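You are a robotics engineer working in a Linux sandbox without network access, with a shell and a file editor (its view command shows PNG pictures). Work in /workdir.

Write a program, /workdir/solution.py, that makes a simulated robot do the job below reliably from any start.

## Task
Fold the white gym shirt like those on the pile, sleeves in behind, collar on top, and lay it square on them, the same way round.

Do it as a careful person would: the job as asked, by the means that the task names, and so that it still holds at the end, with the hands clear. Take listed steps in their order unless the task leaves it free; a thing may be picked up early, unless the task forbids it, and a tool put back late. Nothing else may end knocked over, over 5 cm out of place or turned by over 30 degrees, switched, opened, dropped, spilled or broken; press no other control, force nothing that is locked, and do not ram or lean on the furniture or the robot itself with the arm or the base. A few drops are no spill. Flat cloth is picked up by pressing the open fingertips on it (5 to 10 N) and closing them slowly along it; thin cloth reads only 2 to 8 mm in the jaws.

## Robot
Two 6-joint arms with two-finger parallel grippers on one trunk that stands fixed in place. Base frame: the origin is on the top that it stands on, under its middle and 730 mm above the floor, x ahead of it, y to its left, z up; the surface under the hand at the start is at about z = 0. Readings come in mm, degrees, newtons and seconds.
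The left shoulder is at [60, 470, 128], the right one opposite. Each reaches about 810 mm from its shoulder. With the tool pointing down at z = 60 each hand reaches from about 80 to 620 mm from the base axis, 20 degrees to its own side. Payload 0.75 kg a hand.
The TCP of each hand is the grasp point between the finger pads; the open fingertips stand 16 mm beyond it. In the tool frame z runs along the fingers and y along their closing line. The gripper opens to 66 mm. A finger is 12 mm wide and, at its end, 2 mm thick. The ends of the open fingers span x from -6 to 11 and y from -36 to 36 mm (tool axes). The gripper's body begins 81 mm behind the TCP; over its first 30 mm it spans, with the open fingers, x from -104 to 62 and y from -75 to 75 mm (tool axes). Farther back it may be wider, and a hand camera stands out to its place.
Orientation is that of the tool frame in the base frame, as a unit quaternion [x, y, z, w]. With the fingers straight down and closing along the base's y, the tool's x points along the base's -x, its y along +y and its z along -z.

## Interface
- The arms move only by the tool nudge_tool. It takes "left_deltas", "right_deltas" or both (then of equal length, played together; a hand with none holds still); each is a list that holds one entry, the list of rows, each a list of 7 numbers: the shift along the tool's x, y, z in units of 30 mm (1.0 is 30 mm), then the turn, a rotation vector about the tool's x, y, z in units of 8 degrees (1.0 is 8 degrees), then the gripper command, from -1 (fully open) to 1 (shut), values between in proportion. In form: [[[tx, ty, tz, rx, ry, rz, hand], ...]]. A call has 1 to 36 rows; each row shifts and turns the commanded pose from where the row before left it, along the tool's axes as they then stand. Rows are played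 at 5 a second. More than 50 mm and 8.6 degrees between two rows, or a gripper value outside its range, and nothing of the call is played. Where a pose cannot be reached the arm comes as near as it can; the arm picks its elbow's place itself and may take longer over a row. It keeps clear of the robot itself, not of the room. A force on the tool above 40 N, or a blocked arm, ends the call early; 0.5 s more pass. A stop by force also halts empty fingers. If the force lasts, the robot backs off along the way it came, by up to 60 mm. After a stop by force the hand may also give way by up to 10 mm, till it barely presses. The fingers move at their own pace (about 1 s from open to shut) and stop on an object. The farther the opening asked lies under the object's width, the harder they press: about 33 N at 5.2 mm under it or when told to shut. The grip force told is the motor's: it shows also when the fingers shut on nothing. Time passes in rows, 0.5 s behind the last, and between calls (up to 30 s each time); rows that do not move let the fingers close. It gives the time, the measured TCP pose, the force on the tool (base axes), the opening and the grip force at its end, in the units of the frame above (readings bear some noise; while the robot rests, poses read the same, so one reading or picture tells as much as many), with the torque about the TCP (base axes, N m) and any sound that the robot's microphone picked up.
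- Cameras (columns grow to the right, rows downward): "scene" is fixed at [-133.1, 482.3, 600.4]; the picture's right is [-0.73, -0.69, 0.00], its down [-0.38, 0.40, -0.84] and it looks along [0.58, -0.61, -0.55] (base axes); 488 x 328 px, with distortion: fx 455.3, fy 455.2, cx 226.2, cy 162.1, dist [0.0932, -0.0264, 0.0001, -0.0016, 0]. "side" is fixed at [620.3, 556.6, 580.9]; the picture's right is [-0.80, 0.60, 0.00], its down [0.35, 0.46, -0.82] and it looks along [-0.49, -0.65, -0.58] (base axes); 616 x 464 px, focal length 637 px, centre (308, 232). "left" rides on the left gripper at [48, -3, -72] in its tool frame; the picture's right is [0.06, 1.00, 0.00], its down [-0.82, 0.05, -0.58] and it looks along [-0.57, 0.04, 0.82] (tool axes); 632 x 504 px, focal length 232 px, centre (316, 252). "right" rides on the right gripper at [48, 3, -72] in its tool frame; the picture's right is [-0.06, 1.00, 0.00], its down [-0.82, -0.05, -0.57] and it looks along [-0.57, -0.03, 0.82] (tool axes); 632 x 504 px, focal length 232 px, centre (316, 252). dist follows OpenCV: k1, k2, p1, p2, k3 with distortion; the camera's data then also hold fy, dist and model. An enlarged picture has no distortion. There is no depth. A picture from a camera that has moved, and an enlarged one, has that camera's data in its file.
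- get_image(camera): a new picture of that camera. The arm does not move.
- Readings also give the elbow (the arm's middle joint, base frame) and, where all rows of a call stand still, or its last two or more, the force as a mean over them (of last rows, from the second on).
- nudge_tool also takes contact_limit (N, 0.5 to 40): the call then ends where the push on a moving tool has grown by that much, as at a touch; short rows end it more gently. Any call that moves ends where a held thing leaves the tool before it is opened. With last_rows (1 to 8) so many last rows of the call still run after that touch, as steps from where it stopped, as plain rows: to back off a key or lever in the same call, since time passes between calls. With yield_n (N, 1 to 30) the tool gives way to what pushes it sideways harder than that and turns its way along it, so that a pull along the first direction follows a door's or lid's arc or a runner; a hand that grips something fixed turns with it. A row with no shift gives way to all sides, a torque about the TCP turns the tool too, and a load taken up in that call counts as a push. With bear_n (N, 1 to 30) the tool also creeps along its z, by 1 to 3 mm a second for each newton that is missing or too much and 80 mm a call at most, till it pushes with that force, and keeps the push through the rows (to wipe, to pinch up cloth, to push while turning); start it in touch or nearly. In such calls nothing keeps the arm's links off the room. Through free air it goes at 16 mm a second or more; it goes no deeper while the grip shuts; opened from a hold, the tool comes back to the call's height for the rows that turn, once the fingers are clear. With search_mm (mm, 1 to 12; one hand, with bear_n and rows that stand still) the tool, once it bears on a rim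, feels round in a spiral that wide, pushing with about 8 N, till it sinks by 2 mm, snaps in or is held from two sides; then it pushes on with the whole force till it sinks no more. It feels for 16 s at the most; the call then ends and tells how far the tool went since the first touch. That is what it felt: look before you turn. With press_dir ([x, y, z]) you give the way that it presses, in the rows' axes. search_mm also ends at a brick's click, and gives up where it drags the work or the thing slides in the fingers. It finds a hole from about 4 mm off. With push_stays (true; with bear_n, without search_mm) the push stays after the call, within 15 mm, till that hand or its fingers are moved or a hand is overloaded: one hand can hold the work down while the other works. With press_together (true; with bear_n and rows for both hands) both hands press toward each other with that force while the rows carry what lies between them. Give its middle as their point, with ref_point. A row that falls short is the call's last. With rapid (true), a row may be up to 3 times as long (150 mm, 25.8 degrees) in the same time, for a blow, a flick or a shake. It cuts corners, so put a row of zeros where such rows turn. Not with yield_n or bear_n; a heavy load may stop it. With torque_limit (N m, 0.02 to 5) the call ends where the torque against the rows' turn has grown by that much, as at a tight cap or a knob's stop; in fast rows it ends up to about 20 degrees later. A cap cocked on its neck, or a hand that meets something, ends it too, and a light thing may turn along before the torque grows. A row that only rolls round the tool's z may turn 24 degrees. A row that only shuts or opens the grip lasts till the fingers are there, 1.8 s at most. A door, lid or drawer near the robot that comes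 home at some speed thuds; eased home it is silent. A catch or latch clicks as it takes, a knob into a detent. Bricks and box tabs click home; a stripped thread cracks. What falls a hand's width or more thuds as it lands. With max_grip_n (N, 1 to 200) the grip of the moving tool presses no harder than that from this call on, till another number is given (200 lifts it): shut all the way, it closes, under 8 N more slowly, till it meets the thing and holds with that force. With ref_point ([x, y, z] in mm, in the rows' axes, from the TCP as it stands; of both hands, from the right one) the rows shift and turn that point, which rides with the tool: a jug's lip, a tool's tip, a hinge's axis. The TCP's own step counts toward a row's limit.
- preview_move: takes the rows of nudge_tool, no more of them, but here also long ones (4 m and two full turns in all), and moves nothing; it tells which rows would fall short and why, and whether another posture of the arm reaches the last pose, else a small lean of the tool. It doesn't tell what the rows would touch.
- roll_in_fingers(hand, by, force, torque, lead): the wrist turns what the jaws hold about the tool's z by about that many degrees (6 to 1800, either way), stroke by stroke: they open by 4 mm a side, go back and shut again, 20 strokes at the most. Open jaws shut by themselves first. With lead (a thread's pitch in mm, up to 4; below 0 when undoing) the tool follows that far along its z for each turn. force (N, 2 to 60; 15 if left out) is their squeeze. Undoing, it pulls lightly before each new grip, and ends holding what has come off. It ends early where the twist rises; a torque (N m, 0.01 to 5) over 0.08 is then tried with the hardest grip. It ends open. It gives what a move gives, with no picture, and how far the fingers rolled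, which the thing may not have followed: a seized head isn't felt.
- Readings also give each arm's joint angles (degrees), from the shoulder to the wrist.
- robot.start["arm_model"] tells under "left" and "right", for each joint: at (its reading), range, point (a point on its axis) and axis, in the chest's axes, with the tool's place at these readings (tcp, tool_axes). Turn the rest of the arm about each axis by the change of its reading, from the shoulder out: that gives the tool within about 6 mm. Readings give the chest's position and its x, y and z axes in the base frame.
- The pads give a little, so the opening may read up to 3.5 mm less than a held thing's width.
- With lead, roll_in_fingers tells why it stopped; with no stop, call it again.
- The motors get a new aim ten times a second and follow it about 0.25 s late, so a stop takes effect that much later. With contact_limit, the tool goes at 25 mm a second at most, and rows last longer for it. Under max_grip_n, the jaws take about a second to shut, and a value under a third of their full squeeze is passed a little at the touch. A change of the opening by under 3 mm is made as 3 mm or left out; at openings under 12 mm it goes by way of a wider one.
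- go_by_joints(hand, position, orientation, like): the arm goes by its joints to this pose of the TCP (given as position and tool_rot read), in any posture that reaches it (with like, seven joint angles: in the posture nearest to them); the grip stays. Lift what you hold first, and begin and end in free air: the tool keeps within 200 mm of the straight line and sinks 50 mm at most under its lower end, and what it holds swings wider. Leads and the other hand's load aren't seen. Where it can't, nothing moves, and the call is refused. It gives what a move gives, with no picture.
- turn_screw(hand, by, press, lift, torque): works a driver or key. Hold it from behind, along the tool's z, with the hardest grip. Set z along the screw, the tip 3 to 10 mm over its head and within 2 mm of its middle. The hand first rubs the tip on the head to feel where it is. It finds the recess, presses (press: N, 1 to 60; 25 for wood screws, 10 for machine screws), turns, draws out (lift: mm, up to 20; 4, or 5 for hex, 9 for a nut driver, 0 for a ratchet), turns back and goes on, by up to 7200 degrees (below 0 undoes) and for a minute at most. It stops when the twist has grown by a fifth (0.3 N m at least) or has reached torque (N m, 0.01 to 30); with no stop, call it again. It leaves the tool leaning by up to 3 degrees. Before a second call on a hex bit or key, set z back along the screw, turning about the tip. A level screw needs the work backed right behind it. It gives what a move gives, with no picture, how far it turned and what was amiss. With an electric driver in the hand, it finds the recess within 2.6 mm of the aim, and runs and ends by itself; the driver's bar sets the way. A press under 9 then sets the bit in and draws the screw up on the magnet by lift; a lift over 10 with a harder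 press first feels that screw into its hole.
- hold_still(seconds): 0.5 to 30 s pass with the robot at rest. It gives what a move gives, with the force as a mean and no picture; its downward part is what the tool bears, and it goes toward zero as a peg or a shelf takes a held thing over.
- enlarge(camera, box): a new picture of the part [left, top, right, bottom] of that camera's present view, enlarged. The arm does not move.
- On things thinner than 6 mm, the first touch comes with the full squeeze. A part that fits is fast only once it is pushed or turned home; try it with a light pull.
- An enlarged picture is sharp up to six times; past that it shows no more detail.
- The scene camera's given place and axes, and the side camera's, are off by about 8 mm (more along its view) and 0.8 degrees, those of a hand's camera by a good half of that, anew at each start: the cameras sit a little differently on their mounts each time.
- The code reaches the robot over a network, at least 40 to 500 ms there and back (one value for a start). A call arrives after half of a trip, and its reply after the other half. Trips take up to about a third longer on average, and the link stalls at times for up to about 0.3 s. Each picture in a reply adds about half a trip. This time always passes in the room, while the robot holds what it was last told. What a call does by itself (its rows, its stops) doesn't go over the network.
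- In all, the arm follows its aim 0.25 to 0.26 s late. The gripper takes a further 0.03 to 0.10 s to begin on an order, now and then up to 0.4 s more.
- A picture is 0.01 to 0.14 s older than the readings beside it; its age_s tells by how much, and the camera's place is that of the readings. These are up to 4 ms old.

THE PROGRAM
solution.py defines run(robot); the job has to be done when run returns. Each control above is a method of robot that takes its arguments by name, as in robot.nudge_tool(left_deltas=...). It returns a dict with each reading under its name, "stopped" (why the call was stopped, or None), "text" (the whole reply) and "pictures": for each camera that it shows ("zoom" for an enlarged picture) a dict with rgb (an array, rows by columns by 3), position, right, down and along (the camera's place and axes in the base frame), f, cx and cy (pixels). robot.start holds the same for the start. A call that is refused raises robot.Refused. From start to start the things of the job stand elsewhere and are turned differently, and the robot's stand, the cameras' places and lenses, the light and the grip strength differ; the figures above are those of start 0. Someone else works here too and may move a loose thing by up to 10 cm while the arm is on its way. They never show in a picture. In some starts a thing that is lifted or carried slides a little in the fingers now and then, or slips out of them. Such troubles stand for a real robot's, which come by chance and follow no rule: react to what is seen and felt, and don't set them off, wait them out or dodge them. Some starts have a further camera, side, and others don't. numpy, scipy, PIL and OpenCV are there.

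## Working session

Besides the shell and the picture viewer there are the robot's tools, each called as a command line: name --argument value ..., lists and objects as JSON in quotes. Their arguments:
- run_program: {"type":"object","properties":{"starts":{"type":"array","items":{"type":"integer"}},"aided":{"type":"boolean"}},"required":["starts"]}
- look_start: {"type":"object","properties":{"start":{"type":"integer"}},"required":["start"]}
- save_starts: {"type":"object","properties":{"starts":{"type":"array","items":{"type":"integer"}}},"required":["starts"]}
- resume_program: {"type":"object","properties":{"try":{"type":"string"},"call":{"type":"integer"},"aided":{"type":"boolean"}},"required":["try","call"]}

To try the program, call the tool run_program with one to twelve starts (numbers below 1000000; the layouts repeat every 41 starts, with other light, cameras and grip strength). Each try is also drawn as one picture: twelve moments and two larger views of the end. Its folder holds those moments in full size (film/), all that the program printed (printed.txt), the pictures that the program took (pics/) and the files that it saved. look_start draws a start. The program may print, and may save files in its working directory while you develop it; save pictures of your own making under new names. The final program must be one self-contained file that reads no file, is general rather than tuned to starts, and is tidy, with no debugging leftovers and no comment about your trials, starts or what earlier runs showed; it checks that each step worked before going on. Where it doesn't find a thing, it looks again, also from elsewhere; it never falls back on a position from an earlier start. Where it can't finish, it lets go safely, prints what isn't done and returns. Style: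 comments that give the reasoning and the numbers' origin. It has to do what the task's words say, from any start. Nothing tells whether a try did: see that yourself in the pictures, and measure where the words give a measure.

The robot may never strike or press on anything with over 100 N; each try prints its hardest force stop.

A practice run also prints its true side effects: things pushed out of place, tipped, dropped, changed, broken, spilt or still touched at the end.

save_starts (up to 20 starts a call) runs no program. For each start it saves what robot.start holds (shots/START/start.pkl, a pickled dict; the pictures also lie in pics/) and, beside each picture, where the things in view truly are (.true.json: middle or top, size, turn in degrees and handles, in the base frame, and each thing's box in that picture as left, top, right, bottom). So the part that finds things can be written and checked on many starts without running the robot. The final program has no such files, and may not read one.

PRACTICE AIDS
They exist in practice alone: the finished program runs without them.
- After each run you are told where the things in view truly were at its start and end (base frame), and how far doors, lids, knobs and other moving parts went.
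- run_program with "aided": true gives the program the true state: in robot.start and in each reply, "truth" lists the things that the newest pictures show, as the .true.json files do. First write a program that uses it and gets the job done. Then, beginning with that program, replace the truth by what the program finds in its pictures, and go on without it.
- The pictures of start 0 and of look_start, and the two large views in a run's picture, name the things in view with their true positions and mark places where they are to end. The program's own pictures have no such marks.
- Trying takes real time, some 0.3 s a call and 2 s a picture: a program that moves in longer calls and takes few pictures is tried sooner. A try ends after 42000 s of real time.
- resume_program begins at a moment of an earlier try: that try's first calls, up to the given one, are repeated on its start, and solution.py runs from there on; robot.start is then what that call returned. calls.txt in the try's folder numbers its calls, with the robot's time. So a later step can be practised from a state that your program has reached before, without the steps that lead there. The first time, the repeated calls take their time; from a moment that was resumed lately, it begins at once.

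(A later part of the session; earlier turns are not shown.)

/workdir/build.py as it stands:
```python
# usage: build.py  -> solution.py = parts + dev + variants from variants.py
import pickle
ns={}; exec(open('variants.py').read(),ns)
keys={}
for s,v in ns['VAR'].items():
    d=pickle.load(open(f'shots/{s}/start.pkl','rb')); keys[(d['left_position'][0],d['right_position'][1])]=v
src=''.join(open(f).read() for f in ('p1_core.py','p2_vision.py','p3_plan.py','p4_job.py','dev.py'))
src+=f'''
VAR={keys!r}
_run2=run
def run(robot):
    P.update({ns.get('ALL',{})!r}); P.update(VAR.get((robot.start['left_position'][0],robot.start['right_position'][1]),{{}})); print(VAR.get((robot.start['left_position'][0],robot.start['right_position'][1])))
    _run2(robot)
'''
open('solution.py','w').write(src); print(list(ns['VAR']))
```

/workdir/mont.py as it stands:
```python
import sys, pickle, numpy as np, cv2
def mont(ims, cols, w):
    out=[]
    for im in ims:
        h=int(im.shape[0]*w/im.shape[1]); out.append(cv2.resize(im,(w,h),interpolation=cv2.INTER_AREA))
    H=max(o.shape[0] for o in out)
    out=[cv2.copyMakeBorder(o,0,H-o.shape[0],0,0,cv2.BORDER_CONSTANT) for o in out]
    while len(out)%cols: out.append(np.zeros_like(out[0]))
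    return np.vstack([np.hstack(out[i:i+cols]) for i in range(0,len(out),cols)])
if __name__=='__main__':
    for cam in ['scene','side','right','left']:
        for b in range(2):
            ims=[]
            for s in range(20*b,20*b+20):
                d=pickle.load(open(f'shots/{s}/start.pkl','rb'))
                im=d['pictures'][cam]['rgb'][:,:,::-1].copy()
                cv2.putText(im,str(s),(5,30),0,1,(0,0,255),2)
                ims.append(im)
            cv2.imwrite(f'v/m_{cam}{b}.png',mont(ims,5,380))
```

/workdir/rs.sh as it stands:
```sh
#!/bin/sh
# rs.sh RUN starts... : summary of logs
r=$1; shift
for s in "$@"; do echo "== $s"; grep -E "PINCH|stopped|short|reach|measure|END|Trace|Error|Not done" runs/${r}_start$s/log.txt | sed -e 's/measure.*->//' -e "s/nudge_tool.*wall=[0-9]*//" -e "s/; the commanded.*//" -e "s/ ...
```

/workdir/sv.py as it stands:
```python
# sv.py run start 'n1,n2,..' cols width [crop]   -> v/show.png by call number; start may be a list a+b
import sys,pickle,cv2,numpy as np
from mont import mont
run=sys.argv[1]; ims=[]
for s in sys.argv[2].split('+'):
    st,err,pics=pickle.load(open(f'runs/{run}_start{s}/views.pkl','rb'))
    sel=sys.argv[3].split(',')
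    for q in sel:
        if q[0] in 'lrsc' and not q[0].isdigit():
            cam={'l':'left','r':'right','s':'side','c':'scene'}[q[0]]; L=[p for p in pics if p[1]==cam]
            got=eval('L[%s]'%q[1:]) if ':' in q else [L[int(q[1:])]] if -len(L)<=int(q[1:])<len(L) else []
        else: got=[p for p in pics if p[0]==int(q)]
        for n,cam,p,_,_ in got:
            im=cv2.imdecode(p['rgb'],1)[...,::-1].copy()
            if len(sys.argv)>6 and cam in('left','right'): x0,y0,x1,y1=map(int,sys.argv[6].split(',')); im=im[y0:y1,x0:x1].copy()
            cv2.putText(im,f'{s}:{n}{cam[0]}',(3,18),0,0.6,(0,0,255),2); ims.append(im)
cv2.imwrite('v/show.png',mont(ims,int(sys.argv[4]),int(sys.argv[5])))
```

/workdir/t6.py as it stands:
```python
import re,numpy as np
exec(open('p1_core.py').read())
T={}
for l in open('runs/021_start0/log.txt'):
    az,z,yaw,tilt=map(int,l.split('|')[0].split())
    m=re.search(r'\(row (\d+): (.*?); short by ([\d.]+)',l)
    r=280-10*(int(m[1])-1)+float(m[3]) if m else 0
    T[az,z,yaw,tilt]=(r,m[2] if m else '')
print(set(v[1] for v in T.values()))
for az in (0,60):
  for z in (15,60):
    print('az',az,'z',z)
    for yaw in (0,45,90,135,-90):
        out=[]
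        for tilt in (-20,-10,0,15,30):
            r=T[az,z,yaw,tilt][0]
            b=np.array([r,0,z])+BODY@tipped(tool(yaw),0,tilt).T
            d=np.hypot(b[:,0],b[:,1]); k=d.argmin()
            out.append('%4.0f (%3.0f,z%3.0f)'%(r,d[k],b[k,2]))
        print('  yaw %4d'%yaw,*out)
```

```bash
cd /workdir && cat > variants.py <<'EOF'
A=dict(crise=0.7); B=dict(sweep=40); C=dict(crise=0.8,fast=6,sweep=40); D=dict(crise=0.8,sweep=25); E=dict(crise=0.55,fast=6,sweep=15)
VAR={1:dict(A,pin=30), 24:dict(B,pin=34,high=True), 3:dict(C,pin=26), 30:dict(D,pin=34,lift=85),
     13:dict(A,pin=30,high=True), 20:dict(B,pin=30), 36:dict(C,pin=34,tilt=10), 32:dict(D,pin=30,high=True,lift=95),
     34:dict(A,pin=26,lift=85), 5:dict(B,pin=30,tilt=10,lift=85), 12:dict(E,pin=34), 25:dict(D,pin=26,high=True)}
EOF
python3 build.py
```

```text
[1, 24, 3, 30, 13, 20, 36, 32, 34, 5, 12, 25]
```

run_program --starts '[1,24,3,30,13,20,36,32,34,5,12,25]' --aided true

```text
start 1: the program ran to its end; ended at 200 s after 121 calls; force stops 1, the hardest at 40 N; side effects: none; picture: runs/022_start1/film.png
truly, at the start (base frame, mm): white gym shirt middle [416.0, 35.0, 2.0], its own corners (two of the hem, then the upper outer ends) [[214.0, -167.0, 2.0], [161.0, 162.0, 2.0], [488.0, 302.0, 3.0], [570.0, -195.0, 3.0]], the middle of its top edge [616.0, 68.0, 2.0], 100% lying open; peg basket middle [312.0, 470.0, 35.0], turned -90.0 degrees; folded gym shirt middle [399.0, -407.0, 31.0], turned -75.0 degrees; folded gym shirt middle [413.0, -406.0, 10.0], turned -78.0 degrees
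truly, at the end (base frame, mm): white gym shirt middle [377.0, -420.0, 54.0], its own corners (two of the hem, then the upper outer ends) [[460.0, -366.0, 51.0], [473.0, -433.0, 52.0], [358.0, -450.0, 48.0], [407.0, -458.0, 58.0]], the middle of its top edge [487.0, -419.0, 52.0], 27% lying open; folded gym shirt middle [382.0, -418.0, 31.0], turned -75.0 degrees; folded gym shirt middle [376.0, -421.0, 10.0], turned -74.0 degrees
{'crise': 0.7, 'pin': 30}

start 24: the program ran to its end; ended at 189 s after 114 calls; force stops 0; side effects: none; picture: runs/022_start24/film.png
truly, at the start (base frame, mm): white gym shirt middle [343.0, 118.0, 2.0], its own corners (two of the hem, then the upper outer ends) [[82.0, 2.0, 2.0], [150.0, 328.0, 2.0], [507.0, 342.0, 3.0], [404.0, -153.0, 3.0]], the middle of its top edge [542.0, 77.0, 2.0], 100% lying open; folded gym shirt middle [435.0, -301.0, 31.0], turned -102.0 degrees; folded gym shirt middle [443.0, -314.0, 10.0], turned -104.0 degrees; peg basket middle [362.0, 520.0, 35.0], turned -90.0 degrees
truly, at the end (base frame, mm): white gym shirt middle [442.0, -308.0, 57.0], its own corners (two of the hem, then the upper outer ends) [[541.0, -305.0, 55.0], [516.0, -369.0, 54.0], [511.0, -349.0, 46.0], [464.0, -353.0, 63.0]], the middle of its top edge [534.0, -336.0, 48.0], 25% lying open; folded gym shirt middle [433.0, -298.0, 31.0], turned -105.0 degrees; folded gym shirt middle [436.0, -311.0, 10.0], turned -106.0 degrees; peg basket middle [362.0, 520.0, 35.0], turned -90.0 degrees
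{'sweep': 40, 'pin': 34, 'high': True}

start 3: the program ran to its end; ended at 188 s after 100 calls; force stops 0; side effects: none; picture: runs/022_start3/film.png
truly, at the start (base frame, mm): white gym shirt middle [386.0, 15.0, 2.0], its own corners (two of the hem, then the upper outer ends) [[177.0, -179.0, 2.0], [136.0, 151.0, 2.0], [469.0, 279.0, 3.0], [531.0, -221.0, 3.0]], the middle of its top edge [587.0, 40.0, 2.0], 100% lying open; peg basket middle [312.0, 470.0, 35.0], turned -90.0 degrees; folded gym shirt middle [328.0, -445.0, 31.0], turned -98.0 degrees; folded gym shirt middle [337.0, -460.0, 10.0], turned -100.0 degrees
truly, at the end (base frame, mm): white gym shirt middle [317.0, -452.0, 56.0], its own corners (two of the hem, then the upper outer ends) [[436.0, -417.0, 47.0], [393.0, -506.0, 51.0], [289.0, -507.0, 50.0], [322.0, -376.0, 54.0]], the middle of its top edge [420.0, -486.0, 56.0], 27% lying open; folded gym shirt middle [328.0, -445.0, 31.0], turned -98.0 degrees; folded gym shirt middle [337.0, -460.0, 10.0], turned -100.0 degrees
{'crise': 0.8, 'fast': 6, 'sweep': 40, 'pin': 26}

start 30: the program ran to its end; ended at 168 s after 100 calls; force stops 0; side effects: none; picture: runs/022_start30/film.png
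truly, at the start (base frame, mm): white gym shirt middle [327.0, 107.0, 2.0], its own corners (two of the hem, then the upper outer ends) [[100.0, -66.0, 2.0], [91.0, 267.0, 2.0], [435.0, 363.0, 3.0], [449.0, -142.0, 3.0]], the middle of its top edge [530.0, 113.0, 2.0], 100% lying open; peg basket middle [312.0, 470.0, 35.0], turned -90.0 degrees; folded gym shirt middle [337.0, -442.0, 31.0], turned -112.0 degrees; folded gym shirt middle [342.0, -448.0, 10.0], turned -115.0 degrees
truly, at the end (base frame, mm): white gym shirt middle [337.0, -447.0, 54.0], its own corners (two of the hem, then the upper outer ends) [[448.0, -456.0, 55.0], [412.0, -528.0, 50.0], [398.0, -435.0, 50.0], [343.0, -492.0, 54.0]], the middle of its top edge [431.0, -482.0, 49.0], 28% lying open; folded gym shirt middle [337.0, -442.0, 31.0], turned -112.0 degrees; folded gym shirt middle [342.0, -448.0, 10.0], turned -115.0 degrees
{'crise': 0.8, 'sweep': 25, 'pin': 34, 'lift': 85}

start 13: the program ran to its end; ended at 156 s after 100 calls; force stops 0; side effects: none; picture: runs/022_start13/film.png
truly, at the start (base frame, mm): white gym shirt middle [373.0, 74.0, 2.0], its own corners (two of the hem, then the upper outer ends) [[159.0, -115.0, 2.0], [126.0, 216.0, 2.0], [462.0, 336.0, 3.0], [512.0, -166.0, 3.0]], the middle of its top edge [575.0, 94.0, 2.0], 100% lying open; peg basket middle [362.0, 520.0, 35.0], turned -90.0 degrees; folded gym shirt middle [295.0, -388.0, 31.0], turned -98.0 degrees; folded gym shirt middle [304.0, -403.0, 10.0], turned -101.0 degrees
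truly, at the end (base frame, mm): white gym shirt middle [297.0, -393.0, 55.0], its own corners (two of the hem, then the upper outer ends) [[404.0, -354.0, 53.0], [392.0, -434.0, 58.0], [324.0, -392.0, 46.0], [319.0, -448.0, 56.0]], the middle of its top edge [390.0, -434.0, 61.0], 26% lying open; folded gym shirt middle [295.0, -387.0, 31.0], turned -98.0 degrees; folded gym shirt middle [304.0, -403.0, 10.0], turned -101.0 degrees
{'crise': 0.7, 'pin': 30, 'high': True}

start 20: the program ran to its end; ended at 184 s after 100 calls; force stops 0; side effects: none; picture: runs/022_start20/film.png
truly, at the start (base frame, mm): white gym shirt middle [344.0, 62.0, 2.0], its own corners (two of the hem, then the upper outer ends) [[106.0, -95.0, 2.0], [120.0, 238.0, 2.0], [470.0, 309.0, 3.0], [448.0, -195.0, 3.0]], the middle of its top edge [547.0, 53.0, 2.0], 100% lying open; folded gym shirt middle [274.0, -377.0, 31.0], turned -79.0 degrees; folded gym shirt middle [288.0, -376.0, 10.0], turned -82.0 degrees; peg basket middle [362.0, 520.0, 35.0], turned -90.0 degrees
truly, at the end (base frame, mm): white gym shirt middle [281.0, -374.0, 54.0], its own corners (two of the hem, then the upper outer ends) [[365.0, -324.0, 51.0], [372.0, -389.0, 50.0], [312.0, -328.0, 50.0], [294.0, -388.0, 55.0]], the middle of its top edge [387.0, -353.0, 37.0], 28% lying open; folded gym shirt middle [266.0, -379.0, 31.0], turned -79.0 degrees; folded gym shirt middle [287.0, -376.0, 10.0], turned -82.0 degrees
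{'sweep': 40, 'pin': 30}

start 36: the program ran to its end; ended at 174 s after 108 calls; force stops 0; side effects: none; picture: runs/022_start36/film.png
truly, at the start (base frame, mm): white gym shirt middle [342.0, 80.0, 2.0], its own corners (two of the hem, then the upper outer ends) [[121.0, -101.0, 2.0], [101.0, 231.0, 2.0], [441.0, 338.0, 3.0], [470.0, -165.0, 2.0]], the middle of its top edge [545.0, 92.0, 2.0], 100% lying open; folded gym shirt middle [210.0, -239.0, 31.0], turned -62.0 degrees; folded gym shirt middle [222.0, -244.0, 10.0], turned -64.0 degrees; peg basket middle [362.0, 520.0, 35.0], turned -90.0 degrees
truly, at the end (base frame, mm): white gym shirt middle [206.0, -247.0, 54.0], its own corners (two of the hem, then the upper outer ends) [[276.0, -171.0, 53.0], [303.0, -232.0, 51.0], [251.0, -304.0, 59.0], [243.0, -271.0, 62.0]], the middle of its top edge [302.0, -200.0, 47.0], 27% lying open; folded gym shirt middle [209.0, -239.0, 31.0], turned -62.0 degrees; folded gym shirt middle [222.0, -244.0, 10.0], turned -64.0 degrees; peg basket middle [362.0, 520.0, 35.0], turned -90.0 degrees
{'crise': 0.8, 'fast': 6, 'sweep': 40, 'pin': 34, 'tilt': 10}

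start 32: the program ran to its end; ended at 168 s after 100 calls; force stops 0; side effects: none; picture: runs/022_start32/film.png
truly, at the start (base frame, mm): white gym shirt middle [380.0, 185.0, 2.0], its own corners (two of the hem, then the upper outer ends) [[195.0, -33.0, 2.0], [115.0, 290.0, 2.0], [431.0, 457.0, 3.0], [552.0, -33.0, 3.0]], the middle of its top edge [577.0, 233.0, 2.0], 100% lying open; folded gym shirt middle [168.0, -194.0, 31.0], turned -120.0 degrees; peg basket middle [312.0, 570.0, 35.0], turned -90.0 degrees; folded gym shirt middle [171.0, -202.0, 10.0], turned -122.0 degrees
truly, at the end (base frame, mm): white gym shirt middle [173.0, -197.0, 55.0], its own corners (two of the hem, then the upper outer ends) [[279.0, -225.0, 50.0], [235.0, -280.0, 56.0], [139.0, -233.0, 46.0], [181.0, -236.0, 60.0]], the middle of its top edge [264.0, -250.0, 49.0], 28% lying open; folded gym shirt middle [168.0, -194.0, 31.0], turned -120.0 degrees; folded gym shirt middle [171.0, -202.0, 10.0], turned -122.0 degrees; peg basket middle [312.0, 570.0, 35.0], turned -90.0 degrees
{'crise': 0.8, 'sweep': 25, 'pin': 30, 'high': True, 'lift': 95}

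start 34: the program ran to its end; ended at 172 s after 100 calls; force stops 0; side effects: none; picture: runs/022_start34/film.png
truly, at the start (base frame, mm): white gym shirt middle [378.0, 128.0, 2.0], its own corners (two of the hem, then the upper outer ends) [[140.0, -30.0, 2.0], [153.0, 303.0, 2.0], [503.0, 376.0, 3.0], [483.0, -129.0, 3.0]], the middle of its top edge [581.0, 120.0, 2.0], 100% lying open; folded gym shirt middle [211.0, -167.0, 31.0], turned -68.0 degrees; folded gym shirt middle [224.0, -169.0, 10.0], turned -71.0 degrees; peg basket middle [362.0, 570.0, 35.0], turned -90.0 degrees
truly, at the end (base frame, mm): white gym shirt middle [221.0, -172.0, 54.0], its own corners (two of the hem, then the upper outer ends) [[298.0, -64.0, 62.0], [341.0, -190.0, 52.0], [241.0, -209.0, 46.0], [239.0, -189.0, 58.0]], the middle of its top edge [315.0, -135.0, 49.0], 28% lying open; folded gym shirt middle [211.0, -167.0, 31.0], turned -68.0 degrees; folded gym shirt middle [224.0, -169.0, 10.0], turned -71.0 degrees; peg basket middle [362.0, 570.0, 35.0], turned -90.0 degrees
{'crise': 0.7, 'pin': 26, 'lift': 85}

start 5: the program ran to its end; ended at 165 s after 100 calls; force stops 0; side effects: none; picture: runs/022_start5/film.png
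truly, at the start (base frame, mm): white gym shirt middle [437.0, 92.0, 2.0], its own corners (two of the hem, then the upper outer ends) [[200.0, -67.0, 2.0], [212.0, 266.0, 2.0], [561.0, 340.0, 3.0], [543.0, -164.0, 3.0]], the middle of its top edge [640.0, 85.0, 2.0], 100% lying open; peg basket middle [362.0, 470.0, 35.0], turned -90.0 degrees; folded gym shirt middle [331.0, -371.0, 31.0], turned -96.0 degrees; folded gym shirt middle [340.0, -385.0, 10.0], turned -98.0 degrees
truly, at the end (base frame, mm): white gym shirt middle [321.0, -383.0, 54.0], its own corners (two of the hem, then the upper outer ends) [[415.0, -373.0, 52.0], [393.0, -452.0, 50.0], [380.0, -368.0, 51.0], [340.0, -400.0, 50.0]], the middle of its top edge [431.0, -412.0, 43.0], 29% lying open; folded gym shirt middle [331.0, -371.0, 31.0], turned -96.0 degrees; folded gym shirt middle [340.0, -385.0, 10.0], turned -98.0 degrees; peg basket middle [362.0, 470.0, 35.0], turned -90.0 degrees
{'sweep': 40, 'pin': 30, 'tilt': 10, 'lift': 85}

start 12: the program ran to its end; ended at 151 s after 100 calls; force stops 0; side effects: none; picture: runs/022_start12/film.png
truly, at the start (base frame, mm): white gym shirt middle [365.0, 170.0, 2.0], its own corners (two of the hem, then the upper outer ends) [[207.0, -67.0, 2.0], [89.0, 245.0, 2.0], [383.0, 447.0, 3.0], [561.0, -26.0, 3.0]], the middle of its top edge [555.0, 242.0, 2.0], 100% lying open; peg basket middle [312.0, 570.0, 35.0], turned -90.0 degrees; folded gym shirt middle [259.0, -235.0, 31.0], turned -82.0 degrees; folded gym shirt middle [273.0, -236.0, 10.0], turned -84.0 degrees
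truly, at the end (base frame, mm): white gym shirt middle [253.0, -243.0, 54.0], its own corners (two of the hem, then the upper outer ends) [[354.0, -194.0, 55.0], [355.0, -272.0, 52.0], [279.0, -199.0, 47.0], [277.0, -283.0, 55.0]], the middle of its top edge [350.0, -241.0, 48.0], 28% lying open; folded gym shirt middle [259.0, -235.0, 31.0], turned -82.0 degrees; folded gym shirt middle [273.0, -236.0, 10.0], turned -84.0 degrees; peg basket middle [312.0, 570.0, 35.0], turned -90.0 degrees
{'crise': 0.55, 'fast': 6, 'sweep': 15, 'pin': 34}

start 25: the program ran to its end; ended at 159 s after 100 calls; force stops 0; side effects: none; picture: runs/022_start25/film.png
truly, at the start (base frame, mm): white gym shirt middle [362.0, 65.0, 2.0], its own corners (two of the hem, then the upper outer ends) [[82.0, 11.0, 2.0], [221.0, 313.0, 2.0], [571.0, 247.0, 3.0], [360.0, -212.0, 3.0]], the middle of its top edge [546.0, -19.0, 2.0], 100% lying open; folded gym shirt middle [321.0, -415.0, 31.0], turned -108.0 degrees; folded gym shirt middle [327.0, -424.0, 10.0], turned -111.0 degrees; peg basket middle [362.0, 470.0, 35.0], turned -90.0 degrees
truly, at the end (base frame, mm): white gym shirt middle [327.0, -418.0, 54.0], its own corners (two of the hem, then the upper outer ends) [[426.0, -413.0, 52.0], [396.0, -488.0, 50.0], [324.0, -449.0, 47.0], [354.0, -469.0, 56.0]], the middle of its top edge [434.0, -447.0, 38.0], 28% lying open; folded gym shirt middle [321.0, -415.0, 31.0], turned -108.0 degrees; folded gym shirt middle [327.0, -424.0, 10.0], turned -111.0 degrees
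{'crise': 0.8, 'sweep': 25, 'pin': 26, 'high': True}
```

```bash
cd /workdir; cat rv.py sv2.py; python3 sv2.py 022; python3 rv.py 022 1+24+3+30+13+20+36+32+34+5+12+25 'r-1@58p' 4
```

```text
# rv.py run starts 'sel' cols [z]  -> rectified top views (shirt/pile frame), v/show.png ; sel as in sv.py, suffix @z, p = pile frame
import sys,pickle
exec(''.join(open(f).read() for f in ('p1_core.py','p2_vision.py')))
from mont import mont
run=sys.argv[1]; ims=[]
for s in sys.argv[2].split('+'):
    st,err,pics=pickle.load(open(f'runs/{run}_start{s}/views.pkl','rb'))
    arms={h:Arm(h,st) for h in HANDS}
    for h in HANDS: arms[h].errors=err[h]
    for q in sys.argv[3].split(','):
        q,z=q.split('@') if '@' in q else (q,'20'); onpile=z.endswith('p'); big=z.endswith('b'); z=float(z.rstrip('pb'))
        if q[0] in 'lr':
            L=[p for p in pics if p[1]=={'l':'left','r':'right'}[q[0]]]; got=[L[int(q[1:])]] if -len(L)<=int(q[1:])<len(L) else []
        else: got=[p for p in pics if p[0]==int(q)]
        if not got: ims.append(np.zeros((340,340,3),np.uint8))
        for n,cam,p,J,T in got:
            rgb=cv2.imdecode(p['rgb'],1); v=View(dict(p,rgb=rgb),arms[cam]); half=J['half']
            if onpile: fr=J['pile']
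            elif 'package' in J: fr=J['pose']
            else:
                o=folded_outline(half,J['sides'],J['end']); fr=np.r_[place(J['pose'],(o.min(0)+o.max(0))/2),J['pose'][2]]
            k=1.8 if big else 1.0
            g=np.stack(np.meshgrid(np.arange(170,-170,-1.)*k,np.arange(170,-170,-1.)*k,indexing='ij'),-1)
            im=v.sample(rgb,np.dstack([place(fr,g),np.full(g.shape[:2],z)]))
            im=np.clip(im*235/np.percentile(im,97),0,255).astype(np.uint8)[...,::-1].copy()
            a,b=int(114.5/k),int(94.5/k)
            if not big: cv2.rectangle(im,(170-b,170-a),(170+b,170+a),(0,200,0),1)
            for t in T:
                for c in t['own_corners']+[t['neck']]:
                    u=unplace(fr,c[:2])/k; cv2.circle(im,(int(170-u[1]),int(170-u[0])),2,(0,0,255),-1)
            cv2.putText(im,f'{s}:{n}{cam[0]}',(3,14),0,0.5,(0,255,255),1); ims.append(im)
cv2.imwrite('v/show.png',mont(ims,int(sys.argv[4]),int(sys.argv[5]) if len(sys.argv)>5 else 340))
# sleeve tips in the package frame right after the collar fold
import sys,pickle,re,glob
exec(''.join(open(f).read() for f in ('p1_core.py','p2_vision.py')))
for d in sorted(glob.glob(f'runs/{sys.argv[1]}_start*')):
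    st,err,pics=pickle.load(open(f'{d}/views.pkl','rb'))
    L=open(f'{d}/log.txt').read().split('\n'); ms=[]; last=None
    for l in L:
        m=re.match(r'\s+#(\d+) pic right',l)
        if m: last=int(m.group(1))
        if l.startswith('measure') and l.count('[')==3: ms.append((last,np.array(re.findall(r'\[([^\]]*)\]',l)[2].split(),float)))
    if not ms: continue
    n,fr=ms[0]; T=[p for p in pics if p[0]==n][0][4]
    R=[p for p in pics if p[1]=='right' and 'package' not in p[3]]; f0=R[-1][3]['pose']; T0=R[-2][4]
    if not T: continue
    f=lambda fr,T,ks:[np.r_[unplace(fr,T[0]['own_corners'][k][:2]),T[0]['own_corners'][k][2]].round().astype(int).tolist() for k in ks]
    print(d[-7:],L[0][:60] if L[0][0]=='{' else '','before',f(f0,T0,(2,3)),'after',f(fr,T,(2,3)),'hem',f(fr,T,(0,1)),'size',fr[3:],'top',T[0]['top_z'], open(f'{d}/printed.txt').read()[:70].strip())
_start1  before [[348, -51, 21], [338, 34, 7]] after [[-38, -37, 6], [9, -45, 24]] hem [[78, 38, 9], [76, -47, 11]] size [213.7 197.2] top 39.0 {'crise': 0.7, 'pin': 30}
start12  before [[369, -46, 18], [352, 42, 11]] after [[13, 42, 7], [5, -43, 13]] hem [[84, 48, 16], [79, -46, 10]] size [210.7 199.1] top 39.0 {'crise': 0.55, 'fast': 6, 'sweep': 15, 'pin': 34}
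start13  before [[352, -59, 18], [342, 39, 12]] after [[16, 3, 5], [17, -50, 18]] hem [[88, 49, 11], [84, -26, 16]] size [209.3 194.4] top 40.0 {'crise': 0.7, 'pin': 30, 'high': True}
start20  before [[363, -58, 17], [346, 28, 9]] after [[25, 35, 8], [-4, -15, 15]] hem [[75, 30, 12], [65, -37, 9]] size [219.1 191.8] top 41.0 {'sweep': 40, 'pin': 30}
start24  before [[361, -56, 16], [346, 34, 14]] after [[56, -10, 5], [8, -30, 23]] hem [[71, 36, 16], [66, -30, 13]] size [216.3 190.2] top 39.0 {'sweep': 40, 'pin': 34, 'high': True}
start25  before [[358, -59, 17], [353, 38, 11]] after [[-10, -25, 6], [23, -38, 14]] hem [[77, 40, 10], [72, -32, 10]] size [215.1 192.9] top 37.0 {'crise': 0.8, 'sweep': 25, 'pin': 26, 'high': True}
_start3  before [[350, -53, 23], [355, 7, 16]] after [[-28, -54, 9], [-32, 80, 10]] hem [[82, 67, 19], [70, -39, 14]] size [223.1 198.3] top 44.0 {'crise': 0.8, 'fast': 6, 'sweep': 40, 'pin': 26}
start30  before [[353, -47, 17], [339, 43, 13]] after [[28, 35, 15], [4, -36, 17]] hem [[85, 30, 13], [79, -40, 13]] size [218.4 195.5] top 37.0 {'crise': 0.8, 'sweep': 25, 'pin': 34, 'lift': 85}
start32  before [[353, -51, 17], [349, 30, 12]] after [[-32, -44, 5], [9, -26, 20]] hem [[87, 38, 15], [77, -43, 12]] size [217.2 201.5] top 40.0 {'crise': 0.8, 'sweep': 25, 'pin': 30, 'high': True, 'lift': 95}
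start34  before [[341, -21, 26], [335, 22, 16]] after [[-9, -41, 5], [1, -19, 16]] hem [[86, 86, 20], [89, -54, 14]] size [215.  200.1] top 37.0 {'crise': 0.7, 'pin': 26, 'lift': 85}
start36  before [[359, -52, 20], [342, 40, 15]] after [[-6, -73, 18], [5, -39, 23]] hem [[80, 51, 12], [71, -39, 10]] size [215.5 197.5] top 37.0 {'crise': 0.8, 'fast': 6, 'sweep': 40, 'pin': 34, 'tilt': 10}
_start5  before [[357, -61, 16], [348, 35, 12]] after [[33, 37, 10], [5, -3, 9]] hem [[70, 43, 15], [66, -32, 9]] size [222.  192.2] top 50.0 {'sweep': 40, 'pin': 30, 'tilt': 10, 'lift': 85}
```

View /workdir/v/show.png

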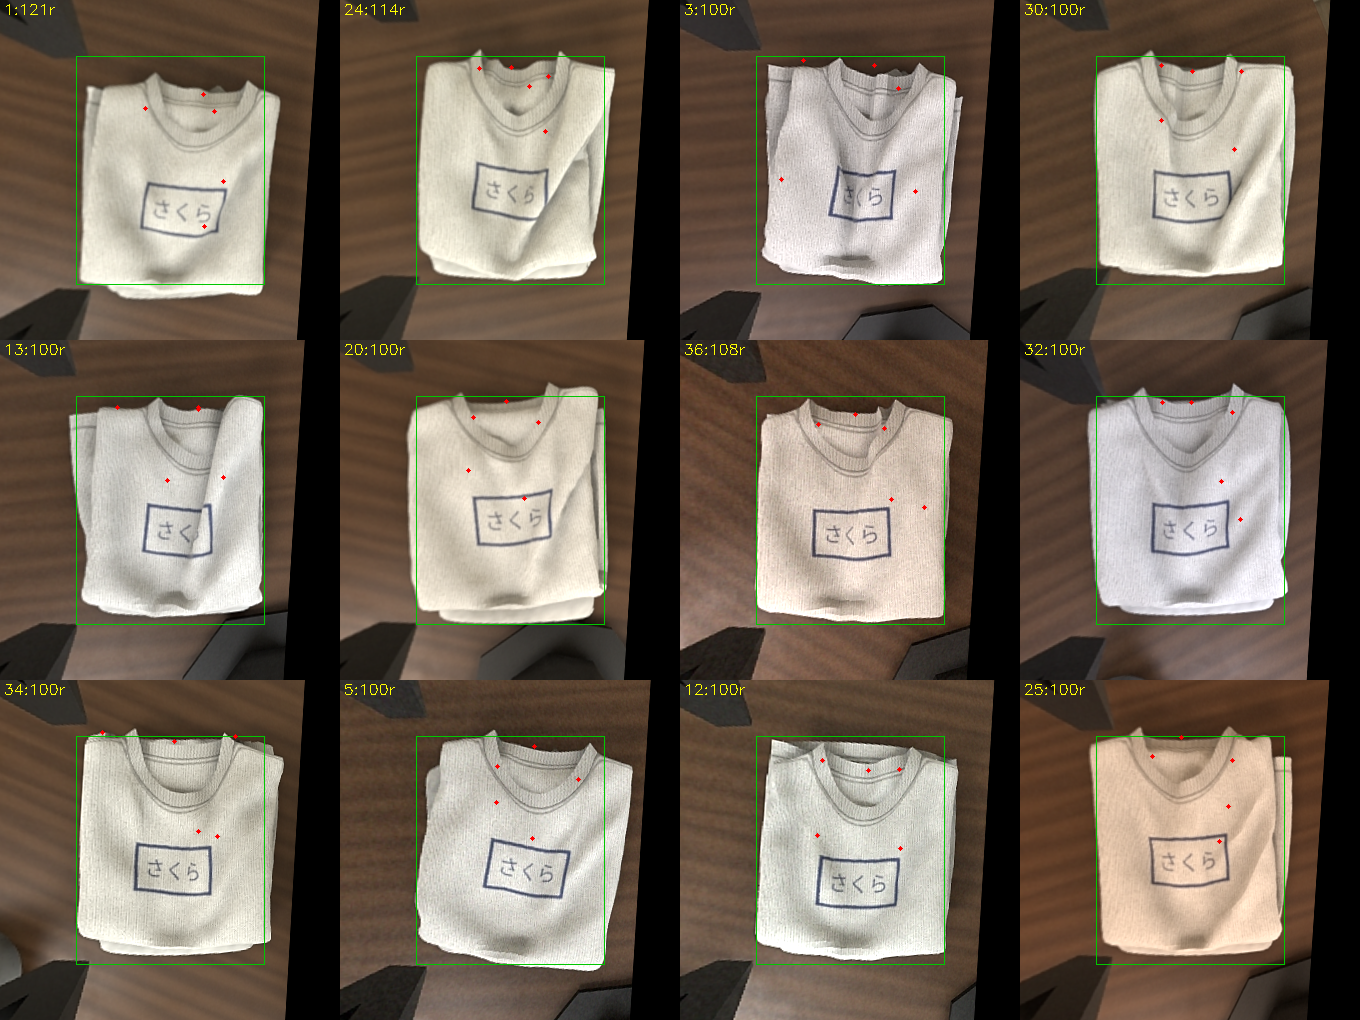

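```bash
cd /workdir && python3 pk.py 022 24+30+13+20+5+1 0123 4; ./rs.sh 022 1 24 3 30 13 20 36 32 34 5 12 25 | sed -e 's/\[[^]]*\] borne//g' | cut -c1-420
```

```text
== 1
  0.80|PINCH 0 42 {left: 1.8, right: 3.1}|  0.97|PINCH 0 42 {left: 3.3, right: 4.0}|  1.00|  0.98|PINCH 0 40 {right: 3.4, left: 3.3}|  0.95|  0.96|  0.89|  0.91|PINCH 0 42.0 {right: 4.0}| #117 stopped in row 2 (right hand): the force on the tool passed its limit at 40 N (the readings are from after the stop)|END t=199 wall=3761|
== 24
  0.83|PINCH 0 42 {left: 4.2, right: 3.0}|  0.96|PINCH 0 42 {left: 3.6, right: 3.9}|  1.00|  0.97|PINCH 0 40 {right: 3.0, left: 3.0}|  0.99|  1.00|  0.72|PINCH 0 46.0 {right: 4.5}|END t=188 wall=3488|
== 3
  0.74|PINCH 0 42 {left: 2.2, right: 3.2}|  0.96|PINCH 0 42 {left: 3.8, right: 3.0}|  1.00|  0.92|PINCH 0 40 {right: 3.5, left: 3.2}|  0.96|  0.96|  0.94|PINCH 0 38.0 {right: 4.3}|END t=187 wall=3748|
== 30
  1.00|PINCH 0 42 {left: 3.0, right: 3.0}|  1.00|PINCH 0 42 {left: 3.0, right: 4.4}|  1.00|  0.98|PINCH 0 40 {right: 3.0, left: 4.1}|  0.95|  0.96|  0.76|PINCH 0 46.0 {right: 5.2}|END t=168 wall=3551|
== 13
  0.99|PINCH 0 42 {left: 2.8, right: 3.5}|  1.00|PINCH 0 42 {left: 3.9, right: 3.2}|  1.00|  0.98|PINCH 0 40 {right: 3.7, left: 3.2}|  0.96|  0.96|  0.95|PINCH 0 42.0 {right: 3.7}|END t=156 wall=3387|
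== 20
  0.78|PINCH 0 42 {left: 2.1, right: 3.6}|  0.96|PINCH 0 42 {left: 3.6, right: 3.8}|  1.00|  0.99|PINCH 0 40 {right: 3.8, left: 3.2}|  0.95|  0.95|  0.94|PINCH 0 42.0 {right: 4.0}|END t=182 wall=3736|
== 36
  0.85|PINCH 0 42 {left: 3.6, right: 3.1}|  0.97|PINCH 0 42 {left: 3.9, right: 2.8}|  1.00|  0.91|PINCH 0 40 {right: 0.0, left: 2.8}|PINCH 1 40 {right: 2.0}|  0.96|  0.97|  0.95|PINCH 0 46.70962414674427 {right: 3.4}|END t=173 wall=3690|
== 32
  0.99|PINCH 0 42 {left: 2.9, right: 4.3}|  1.00|PINCH 0 42 {left: 4.0, right: 4.0}|  1.00|  0.98|PINCH 0 40 {right: 2.5, left: 2.9}|  0.99|  0.96|  0.95|PINCH 0 42.0 {right: 4.3}|END t=167 wall=3398|
== 34
  0.93|PINCH 0 42 {left: 1.6, right: 4.3}|  0.94|PINCH 0 42 {left: 2.3, right: 3.9}|  1.00|  0.99|PINCH 0 40 {right: 2.3, left: 2.7}|  0.99|  0.96|  0.92|PINCH 0 38.0 {right: 3.9}|END t=172 wall=3504|
== 5
  1.00|PINCH 0 42 {left: 2.6, right: 3.8}|  0.98|PINCH 0 42 {left: 4.1, right: 4.6}|  1.00|  0.97|PINCH 0 40 {right: 3.5, left: 3.2}|  0.96|  0.99|  0.96|PINCH 0 42.647917699201294 {right: 4.9}|END t=164 wall=3405|
== 12
  0.66|PINCH 0 42 {left: 2.2, right: 3.4}|  0.90|PINCH 0 42 {left: 4.0, right: 3.7}|  1.00|  0.93|PINCH 0 40 {right: 3.7, left: 3.4}|  0.96|  0.98|  0.92|PINCH 0 46.0 {right: 4.3}|END t=150 wall=3120|
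== 25
  1.00|PINCH 0 42 {left: 2.6, right: 2.9}|  1.00|PINCH 0 42 {left: 3.8, right: 3.8}|  1.00|  0.97|PINCH 0 40 {right: 2.6, left: 4.1}|  0.97|  1.00|  0.96|PINCH 0 38.0 {right: 3.5}|END t=159 wall=3420|
```

View /workdir/v/show.png

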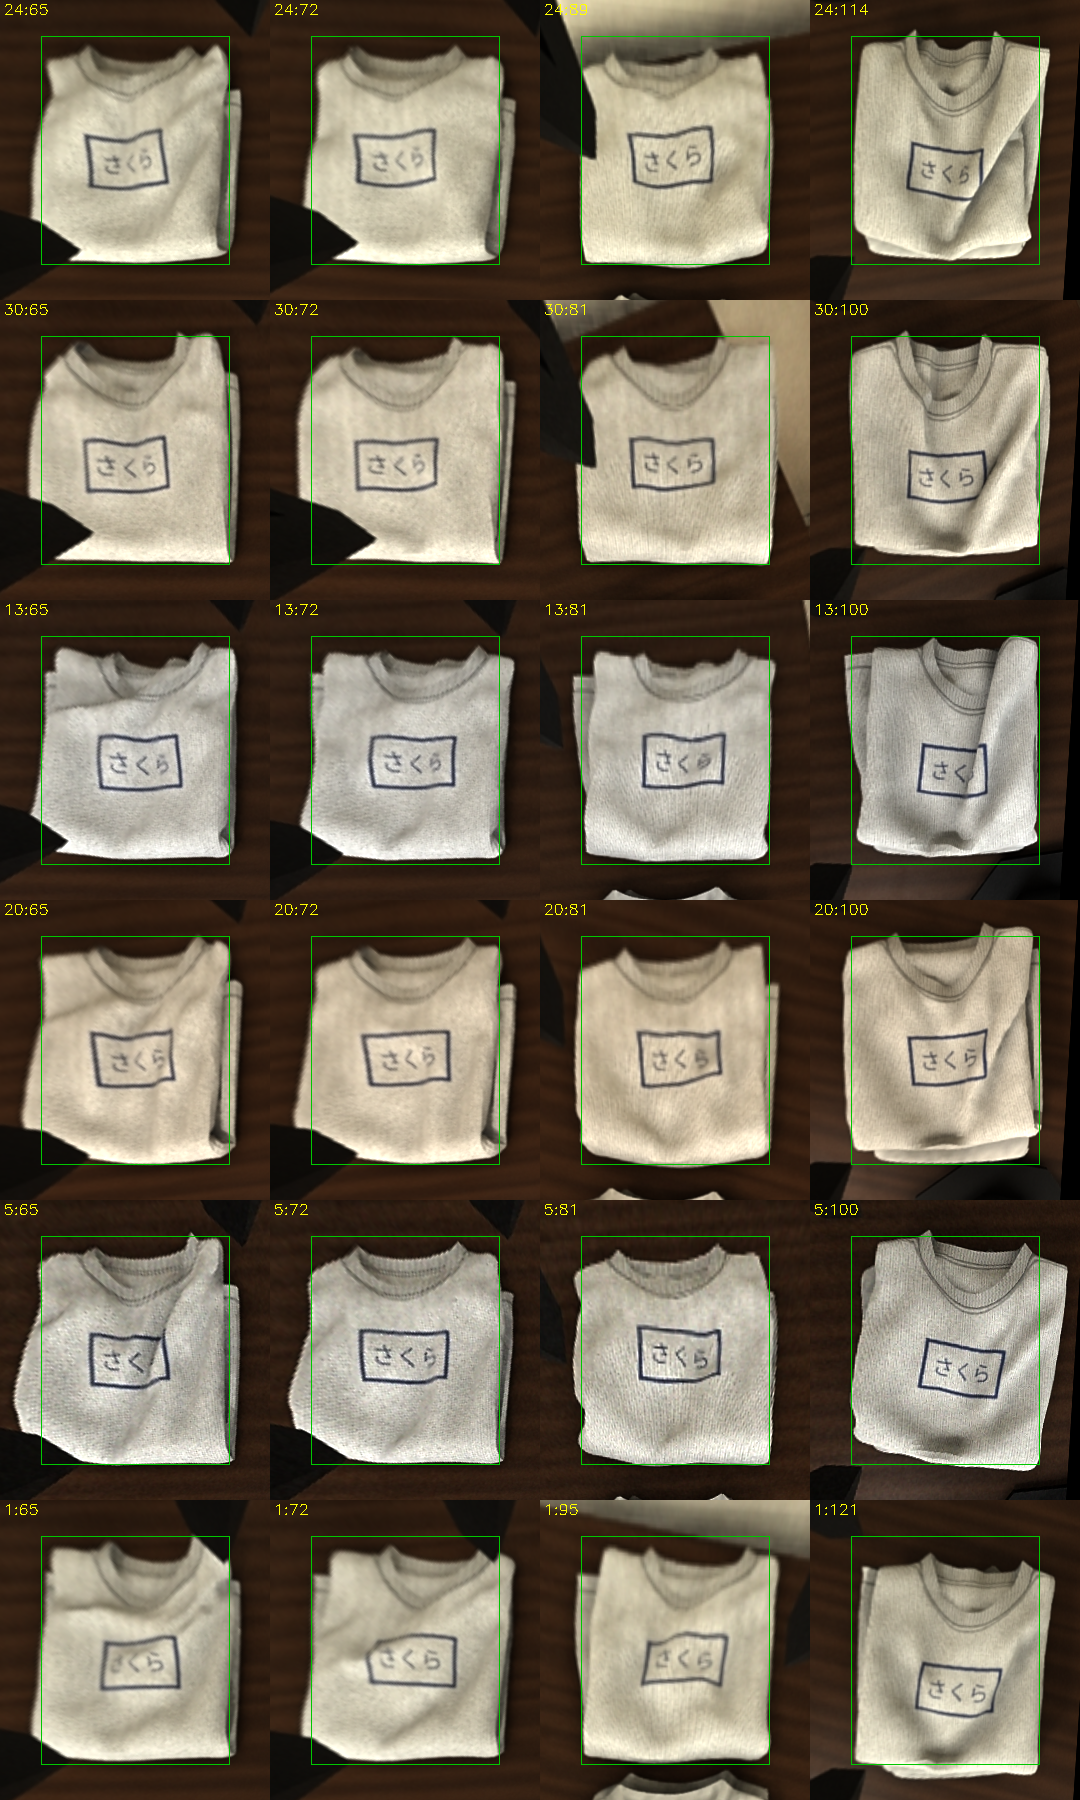

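```bash
cd /workdir && python3 pk.py 022 12+34+36+32+25+3 0123 4; grep -n -A60 "^pile" runs/022_start1/log.txt | head -50 | cut -c1-170; echo ...; tail -42 runs/022_start1/log.txt | cut -c1-170
```

```text
187:pile [ 403.1 -401.8   14.3] -> [ 405.4 -403.    14. ]
188-lack 29.548629922319144
189-  #76 preview_move rows=18 {} t=0.0 (+-128.7) wall=2433
190-shove 119.7907740343528 80.24214411203366 30 20 -1
191-  #77 nudge_tool rows=14 {} t=133.0 (+4.3) wall=2441
192-      r tip [ 560.9 -364.1   45.9] err [ 4.2  1.1 14.8] rot [ 0.4 -1.5  0.6] F [0.3 1.3 1.6] w 66.0
193-  #78 nudge_tool rows=2 {} t=134.1 (+1.1) wall=2444
194-      r tip [ 534.9 -369.5    2.1] err [ -4.    0.2 -20.7] rot [-0.6  2.2 -0.2] F [11.9  1.6 -1.6] w 66.0
195-  #79 nudge_tool rows=2 {} t=135.2 (+1.1) wall=2448
196-      r tip [ 509.7 -375.9   17.1] err [1.4 1.4 2.1] rot [ 0.1 -0.2 -0.3] F [ 8.7  2.4 -0.9] w 66.0
197-  #80 nudge_tool rows=2 {} t=136.3 (+1.1) wall=2454
198-      r tip [ 490.5 -381.7   19.7] err [1.4 0.5 4.7] rot [ 0.4 -0.5  0.2] F [9.2 2.  1. ] w 66.0
199-  #81 nudge_tool rows=2 {} t=137.4 (+1.1) wall=2459
200-      r tip [ 502.9 -379.2   62.7] err [-3.7 -1.4  2.6] rot [-0.2 -0.6 -0.1] F [-4.8 -0.9 -1.4] w 66.0
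201-  #82 nudge_tool rows=14 {} t=141.0 (+3.6) wall=2468
202-      r tip [ 408.3 -393.8  288.7] err [ 5.2 -0.4 -1.3] rot [-0.   0.2 -0.6] F [6.6 0.6 2.4] w 66.0
203-  #83 pic right [[564, 19, 9], [556, -70, 11], [445, -45, 6], [490, -60, 24]] [582.0, -53.0, 2.0] 37.0
204:pile [ 405.4 -403.    14. ] -> [ 373.1 -411.    13.2]
205-beside [-46.6 361.5] -19.31884876628976
206-spot [-20.   0.]
207-  #84 nudge_tool rows=13 {} t=144.8 (+3.8) wall=2479
208-      r tip [450.1 -21.3  67. ] err [-3.5 -2.7 12. ] rot [-0.2 -1.1  0.8] F [1.1 1.1 2.1] w 58.0
209-  #85 nudge_tool rows=3 {} t=146.2 (+1.4) wall=2503
210-      r tip [459.  -12.1  17.6] err [-3.4  0.9 -3.9] rot [-0.6  0.2 -0.1] F [-4.9 -6.5  0.5] w 58.0
211-  #86 nudge_tool rows=5 {'bear_n': 4.0} t=147.9 (+1.7) wall=2621
212-      r tip [463.6  -8.   11. ] err [ 4.7  4.1 -6.6] rot [ 0.7 -0.4 -0. ] F [-5.7 -6.5  5.3] w 58.0
213-  #87 nudge_tool rows=22 {'bear_n': 4.0} t=153.1 (+5.2) wall=2930
214-      r tip [ 600.8 -364.1    7.2] err [ 2.2  9.9 -3.8] rot [ 0.8 -0.   0.7] F [8.1 4.1 7.3] w 57.8
215-  #88 nudge_tool rows=10 {} t=155.8 (+2.7) wall=2983
216-      r tip [ 437.1 -416.8  244.9] err [ 4.1 -4.9 -4.8] rot [-0.7  1.6 -0.1] F [5.6 0.7 2.5] w 66.0
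217-  #89 pic right [[678, -298, 9], [705, -382, 11], [593, -405, 6], [645, -402, 17]] [722.0, -357.0, 2.0] 38.0
218-measure [ 617.9 -368.5   16.2] [212.8 199.2] -> [ 620.7 -358.4   18.3  209.8  195.7] borne 0.89
219-beside [ 8.4 -5.3] 5.139731804940794
220-spot [-10.   0.]
221-  #90 nudge_tool rows=8 {} t=159.1 (+3.3) wall=2992
222-      r tip [ 608.9 -364.9   70.6] err [-0.9 -3.  13.4] rot [ 0.3 -1.6 -0.6] F [2.  0.4 1.7] w 58.0
223-  #91 nudge_tool rows=3 {} t=160.4 (+1.3) wall=3002
224-      r tip [ 609.2 -361.6   18.6] err [-1.7 -0.  -3.3] rot [-0.1  0.7 -0.3] F [-4.7  0.4  0.6] w 58.0
225-  #92 nudge_tool rows=5 {'bear_n': 4.0} t=162.1 (+1.7) wall=3068
226-      r tip [ 611.7 -361.2    9.1] err [ 2.6  0.5 -9.6] rot [ 0.2 -0.7  0. ] F [ 0.3 -1.4  4.7] w 58.0
227-  #93 nudge_tool rows=4 {'bear_n': 4.0} t=163.6 (+1.5) wall=3153
228-      r tip [ 605.1 -359.8    6.6] err [ 4.  -3.  -2.5] rot [-0.2 -0.6  0.7] F [11.2  0.6 10.5] w 58.0
229-  #94 nudge_tool rows=10 {} t=166.3 (+2.7) wall=3208
230-      r tip [ 428.5 -392.1  242.6] err [ 2.6  6.2 -7.2] rot [-0.2  2.1 -0.3] F [4.8 1.1 2.5] w 66.0
231-  #95 pic right [[675, -304, 9], [693, -391, 11], [579, -401, 6], [631, -404, 17]] [713.0, -368.0, 2.0] 37.0
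232-measure [ 610.9 -355.    10.2] [209.8 195.7] -> [ 610.  -358.6   11.8  208.7  194.3] borne 0.91
233-beside [-1.5 -3. ] -1.3534716875534798
234-R beside shirt c [230. -11.] 12.0 corners [[326, 90, 11], [139, 89, 15], [131, -95, 21], [329, -115, 10]] top 37.0 neck [341. -36.] 2.0
235-R beside pile 31.0 [-9. -2.] turn 0.8
236-R beside pile 10.0 [17. -6.] turn -0.2
...
R pull pile 31.0 [-47.  -5.] turn 3.8
R pull pile 10.0 [-16. -11.] turn 3.8
  #106 preview_move rows=2 {} t=0.0 (+-180.6) wall=3505
nearest -126.81683431895006 15 0
  #107 nudge_tool rows=3 {} t=182.5 (+1.9) wall=3546
      r tip [ 262.8 -436.7   70.4] err [1.5 0.6 2.4] rot [0.1 0.2 0. ] F [ 4.4  1.1 -0.8] w 3.8
  #108 pic right [[420, -371, 51], [435, -437, 52], [320, -457, 50], [370, -464, 58]] [448.0, -422.0, 51.0] 85.0
given 76 [37.1 40.  43.1]
R pull shirt c [-37.  -7.] 56.0 corners [[72, 87, 48], [-119, 85, 68], [-133, -90, 56], [62, -106, 60]] top 85.0 neck [ 70. -28.] 51.0
R pull pile 31.0 [-47.  -5.] turn 3.8
R pull pile 10.0 [-16. -11.] turn 3.8
  #109 preview_move rows=2 {} t=0.0 (+-182.5) wall=3563
nearest -128.3291179971407 15 0
  #110 nudge_tool rows=1 {} t=184.1 (+1.6) wall=3597
      r tip [ 246.  -440.7   60.2] err [-2.1 -0.4  0.3] rot [ 0.   0.4 -0.1] F [4.6 1.3 1.1] w 3.8
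R down shirt c [-52.  -6.] 54.0 corners [[57, 89, 50], [-136, 85, 65], [-148, -91, 53], [48, -104, 62]] top 80.0 neck [ 56. -27.] 53.0
R down pile 31.0 [-47.  -5.] turn 3.8
R down pile 10.0 [-16. -11.] turn 3.8
  #111 nudge_tool rows=4 {} t=186.4 (+2.3) wall=3652
      r tip [ 227.9 -444.5  107.7] err [-4.6 -0.5 -5.8] rot [-0.   0.2  0.3] F [ 0.6  0.4 -4.5] w 29.8
  #112 preview_move rows=18 {} t=0.0 (+-186.4) wall=3653
  #113 preview_move rows=18 {} t=0.0 (+-186.4) wall=3653
shove -149.76863704669051 -76.46395658923578 30 -10 1
  #114 nudge_tool rows=16 {} t=190.8 (+4.4) wall=3664
      r tip [ 196.2 -451.6   40.2] err [3.9 1.7 9.1] rot [-0.  -1.3 -0.1] F [-0.3 -0.3  2.2] w 66.0
  #115 nudge_tool rows=2 {} t=192.0 (+1.2) wall=3674
      r tip [ 204.6 -450.7   19.2] err [-5.1 -1.3 -3.7] rot [-0.1  0.7 -0. ] F [-3.5  0.5  0.9] w 66.0
  #116 nudge_tool rows=2 {} t=193.1 (+1.1) wall=3702
      r tip [ 253.2 -439.2   17.4] err [-3.9 -0.9  2.5] rot [0.3 0.7 1. ] F [-12.4  -4.5  15.7] w 65.8
  #117 nudge_tool rows=2 {} t=194.2 (+1.1) wall=3728 stopped in row 2 (right hand): the force on the tool passed its limit at 40 N (the readings are from after the stop);
      r tip [ 263.9 -436.    16.7] err [-28.9  -5.8   1.6] rot [0.3 0.8 1. ] F [ 3.  -0.6 -0.7] w 66.0
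  #118 nudge_tool rows=2 {} t=195.3 (+1.1) wall=3747
      r tip [ 270.6 -434.    53.8] err [-4.7  0.1 -6.1] rot [-0.1  1.1 -0.1] F [ 0.4 -1.3 -3.9] w 66.0
  #119 nudge_tool rows=15 {} t=199.2 (+3.9) wall=3757
      l tip [464.3  40.7 167.1] err [-1.2  4.  -2.9] rot [0.8 0.5 0.2] F [-7.3  5.2 -1.7] w 66.0
      r tip [ 398.4 -394.8  300.2] err [-4.9 -1.  10. ] rot [ 0.  -1.2 -0.2] F [-4.3 -1.6 -4.2] w 66.0
  #120 pic left
  #121 pic right [[460, -366, 51], [473, -433, 52], [358, -450, 48], [407, -458, 58]] [487.0, -419.0, 52.0] 79.0
R end shirt c [-32. -10.] 54.0 corners [[80, 83, 49], [-113, 85, 65], [-130, -89, 54], [65, -111, 61]] top 79.0 neck [ 76. -34.] 52.0
R end pile 31.0 [-26.  -9.] turn 1.8
R end pile 10.0 [-33. -10.] turn 2.8
END t=199 wall=3761
```

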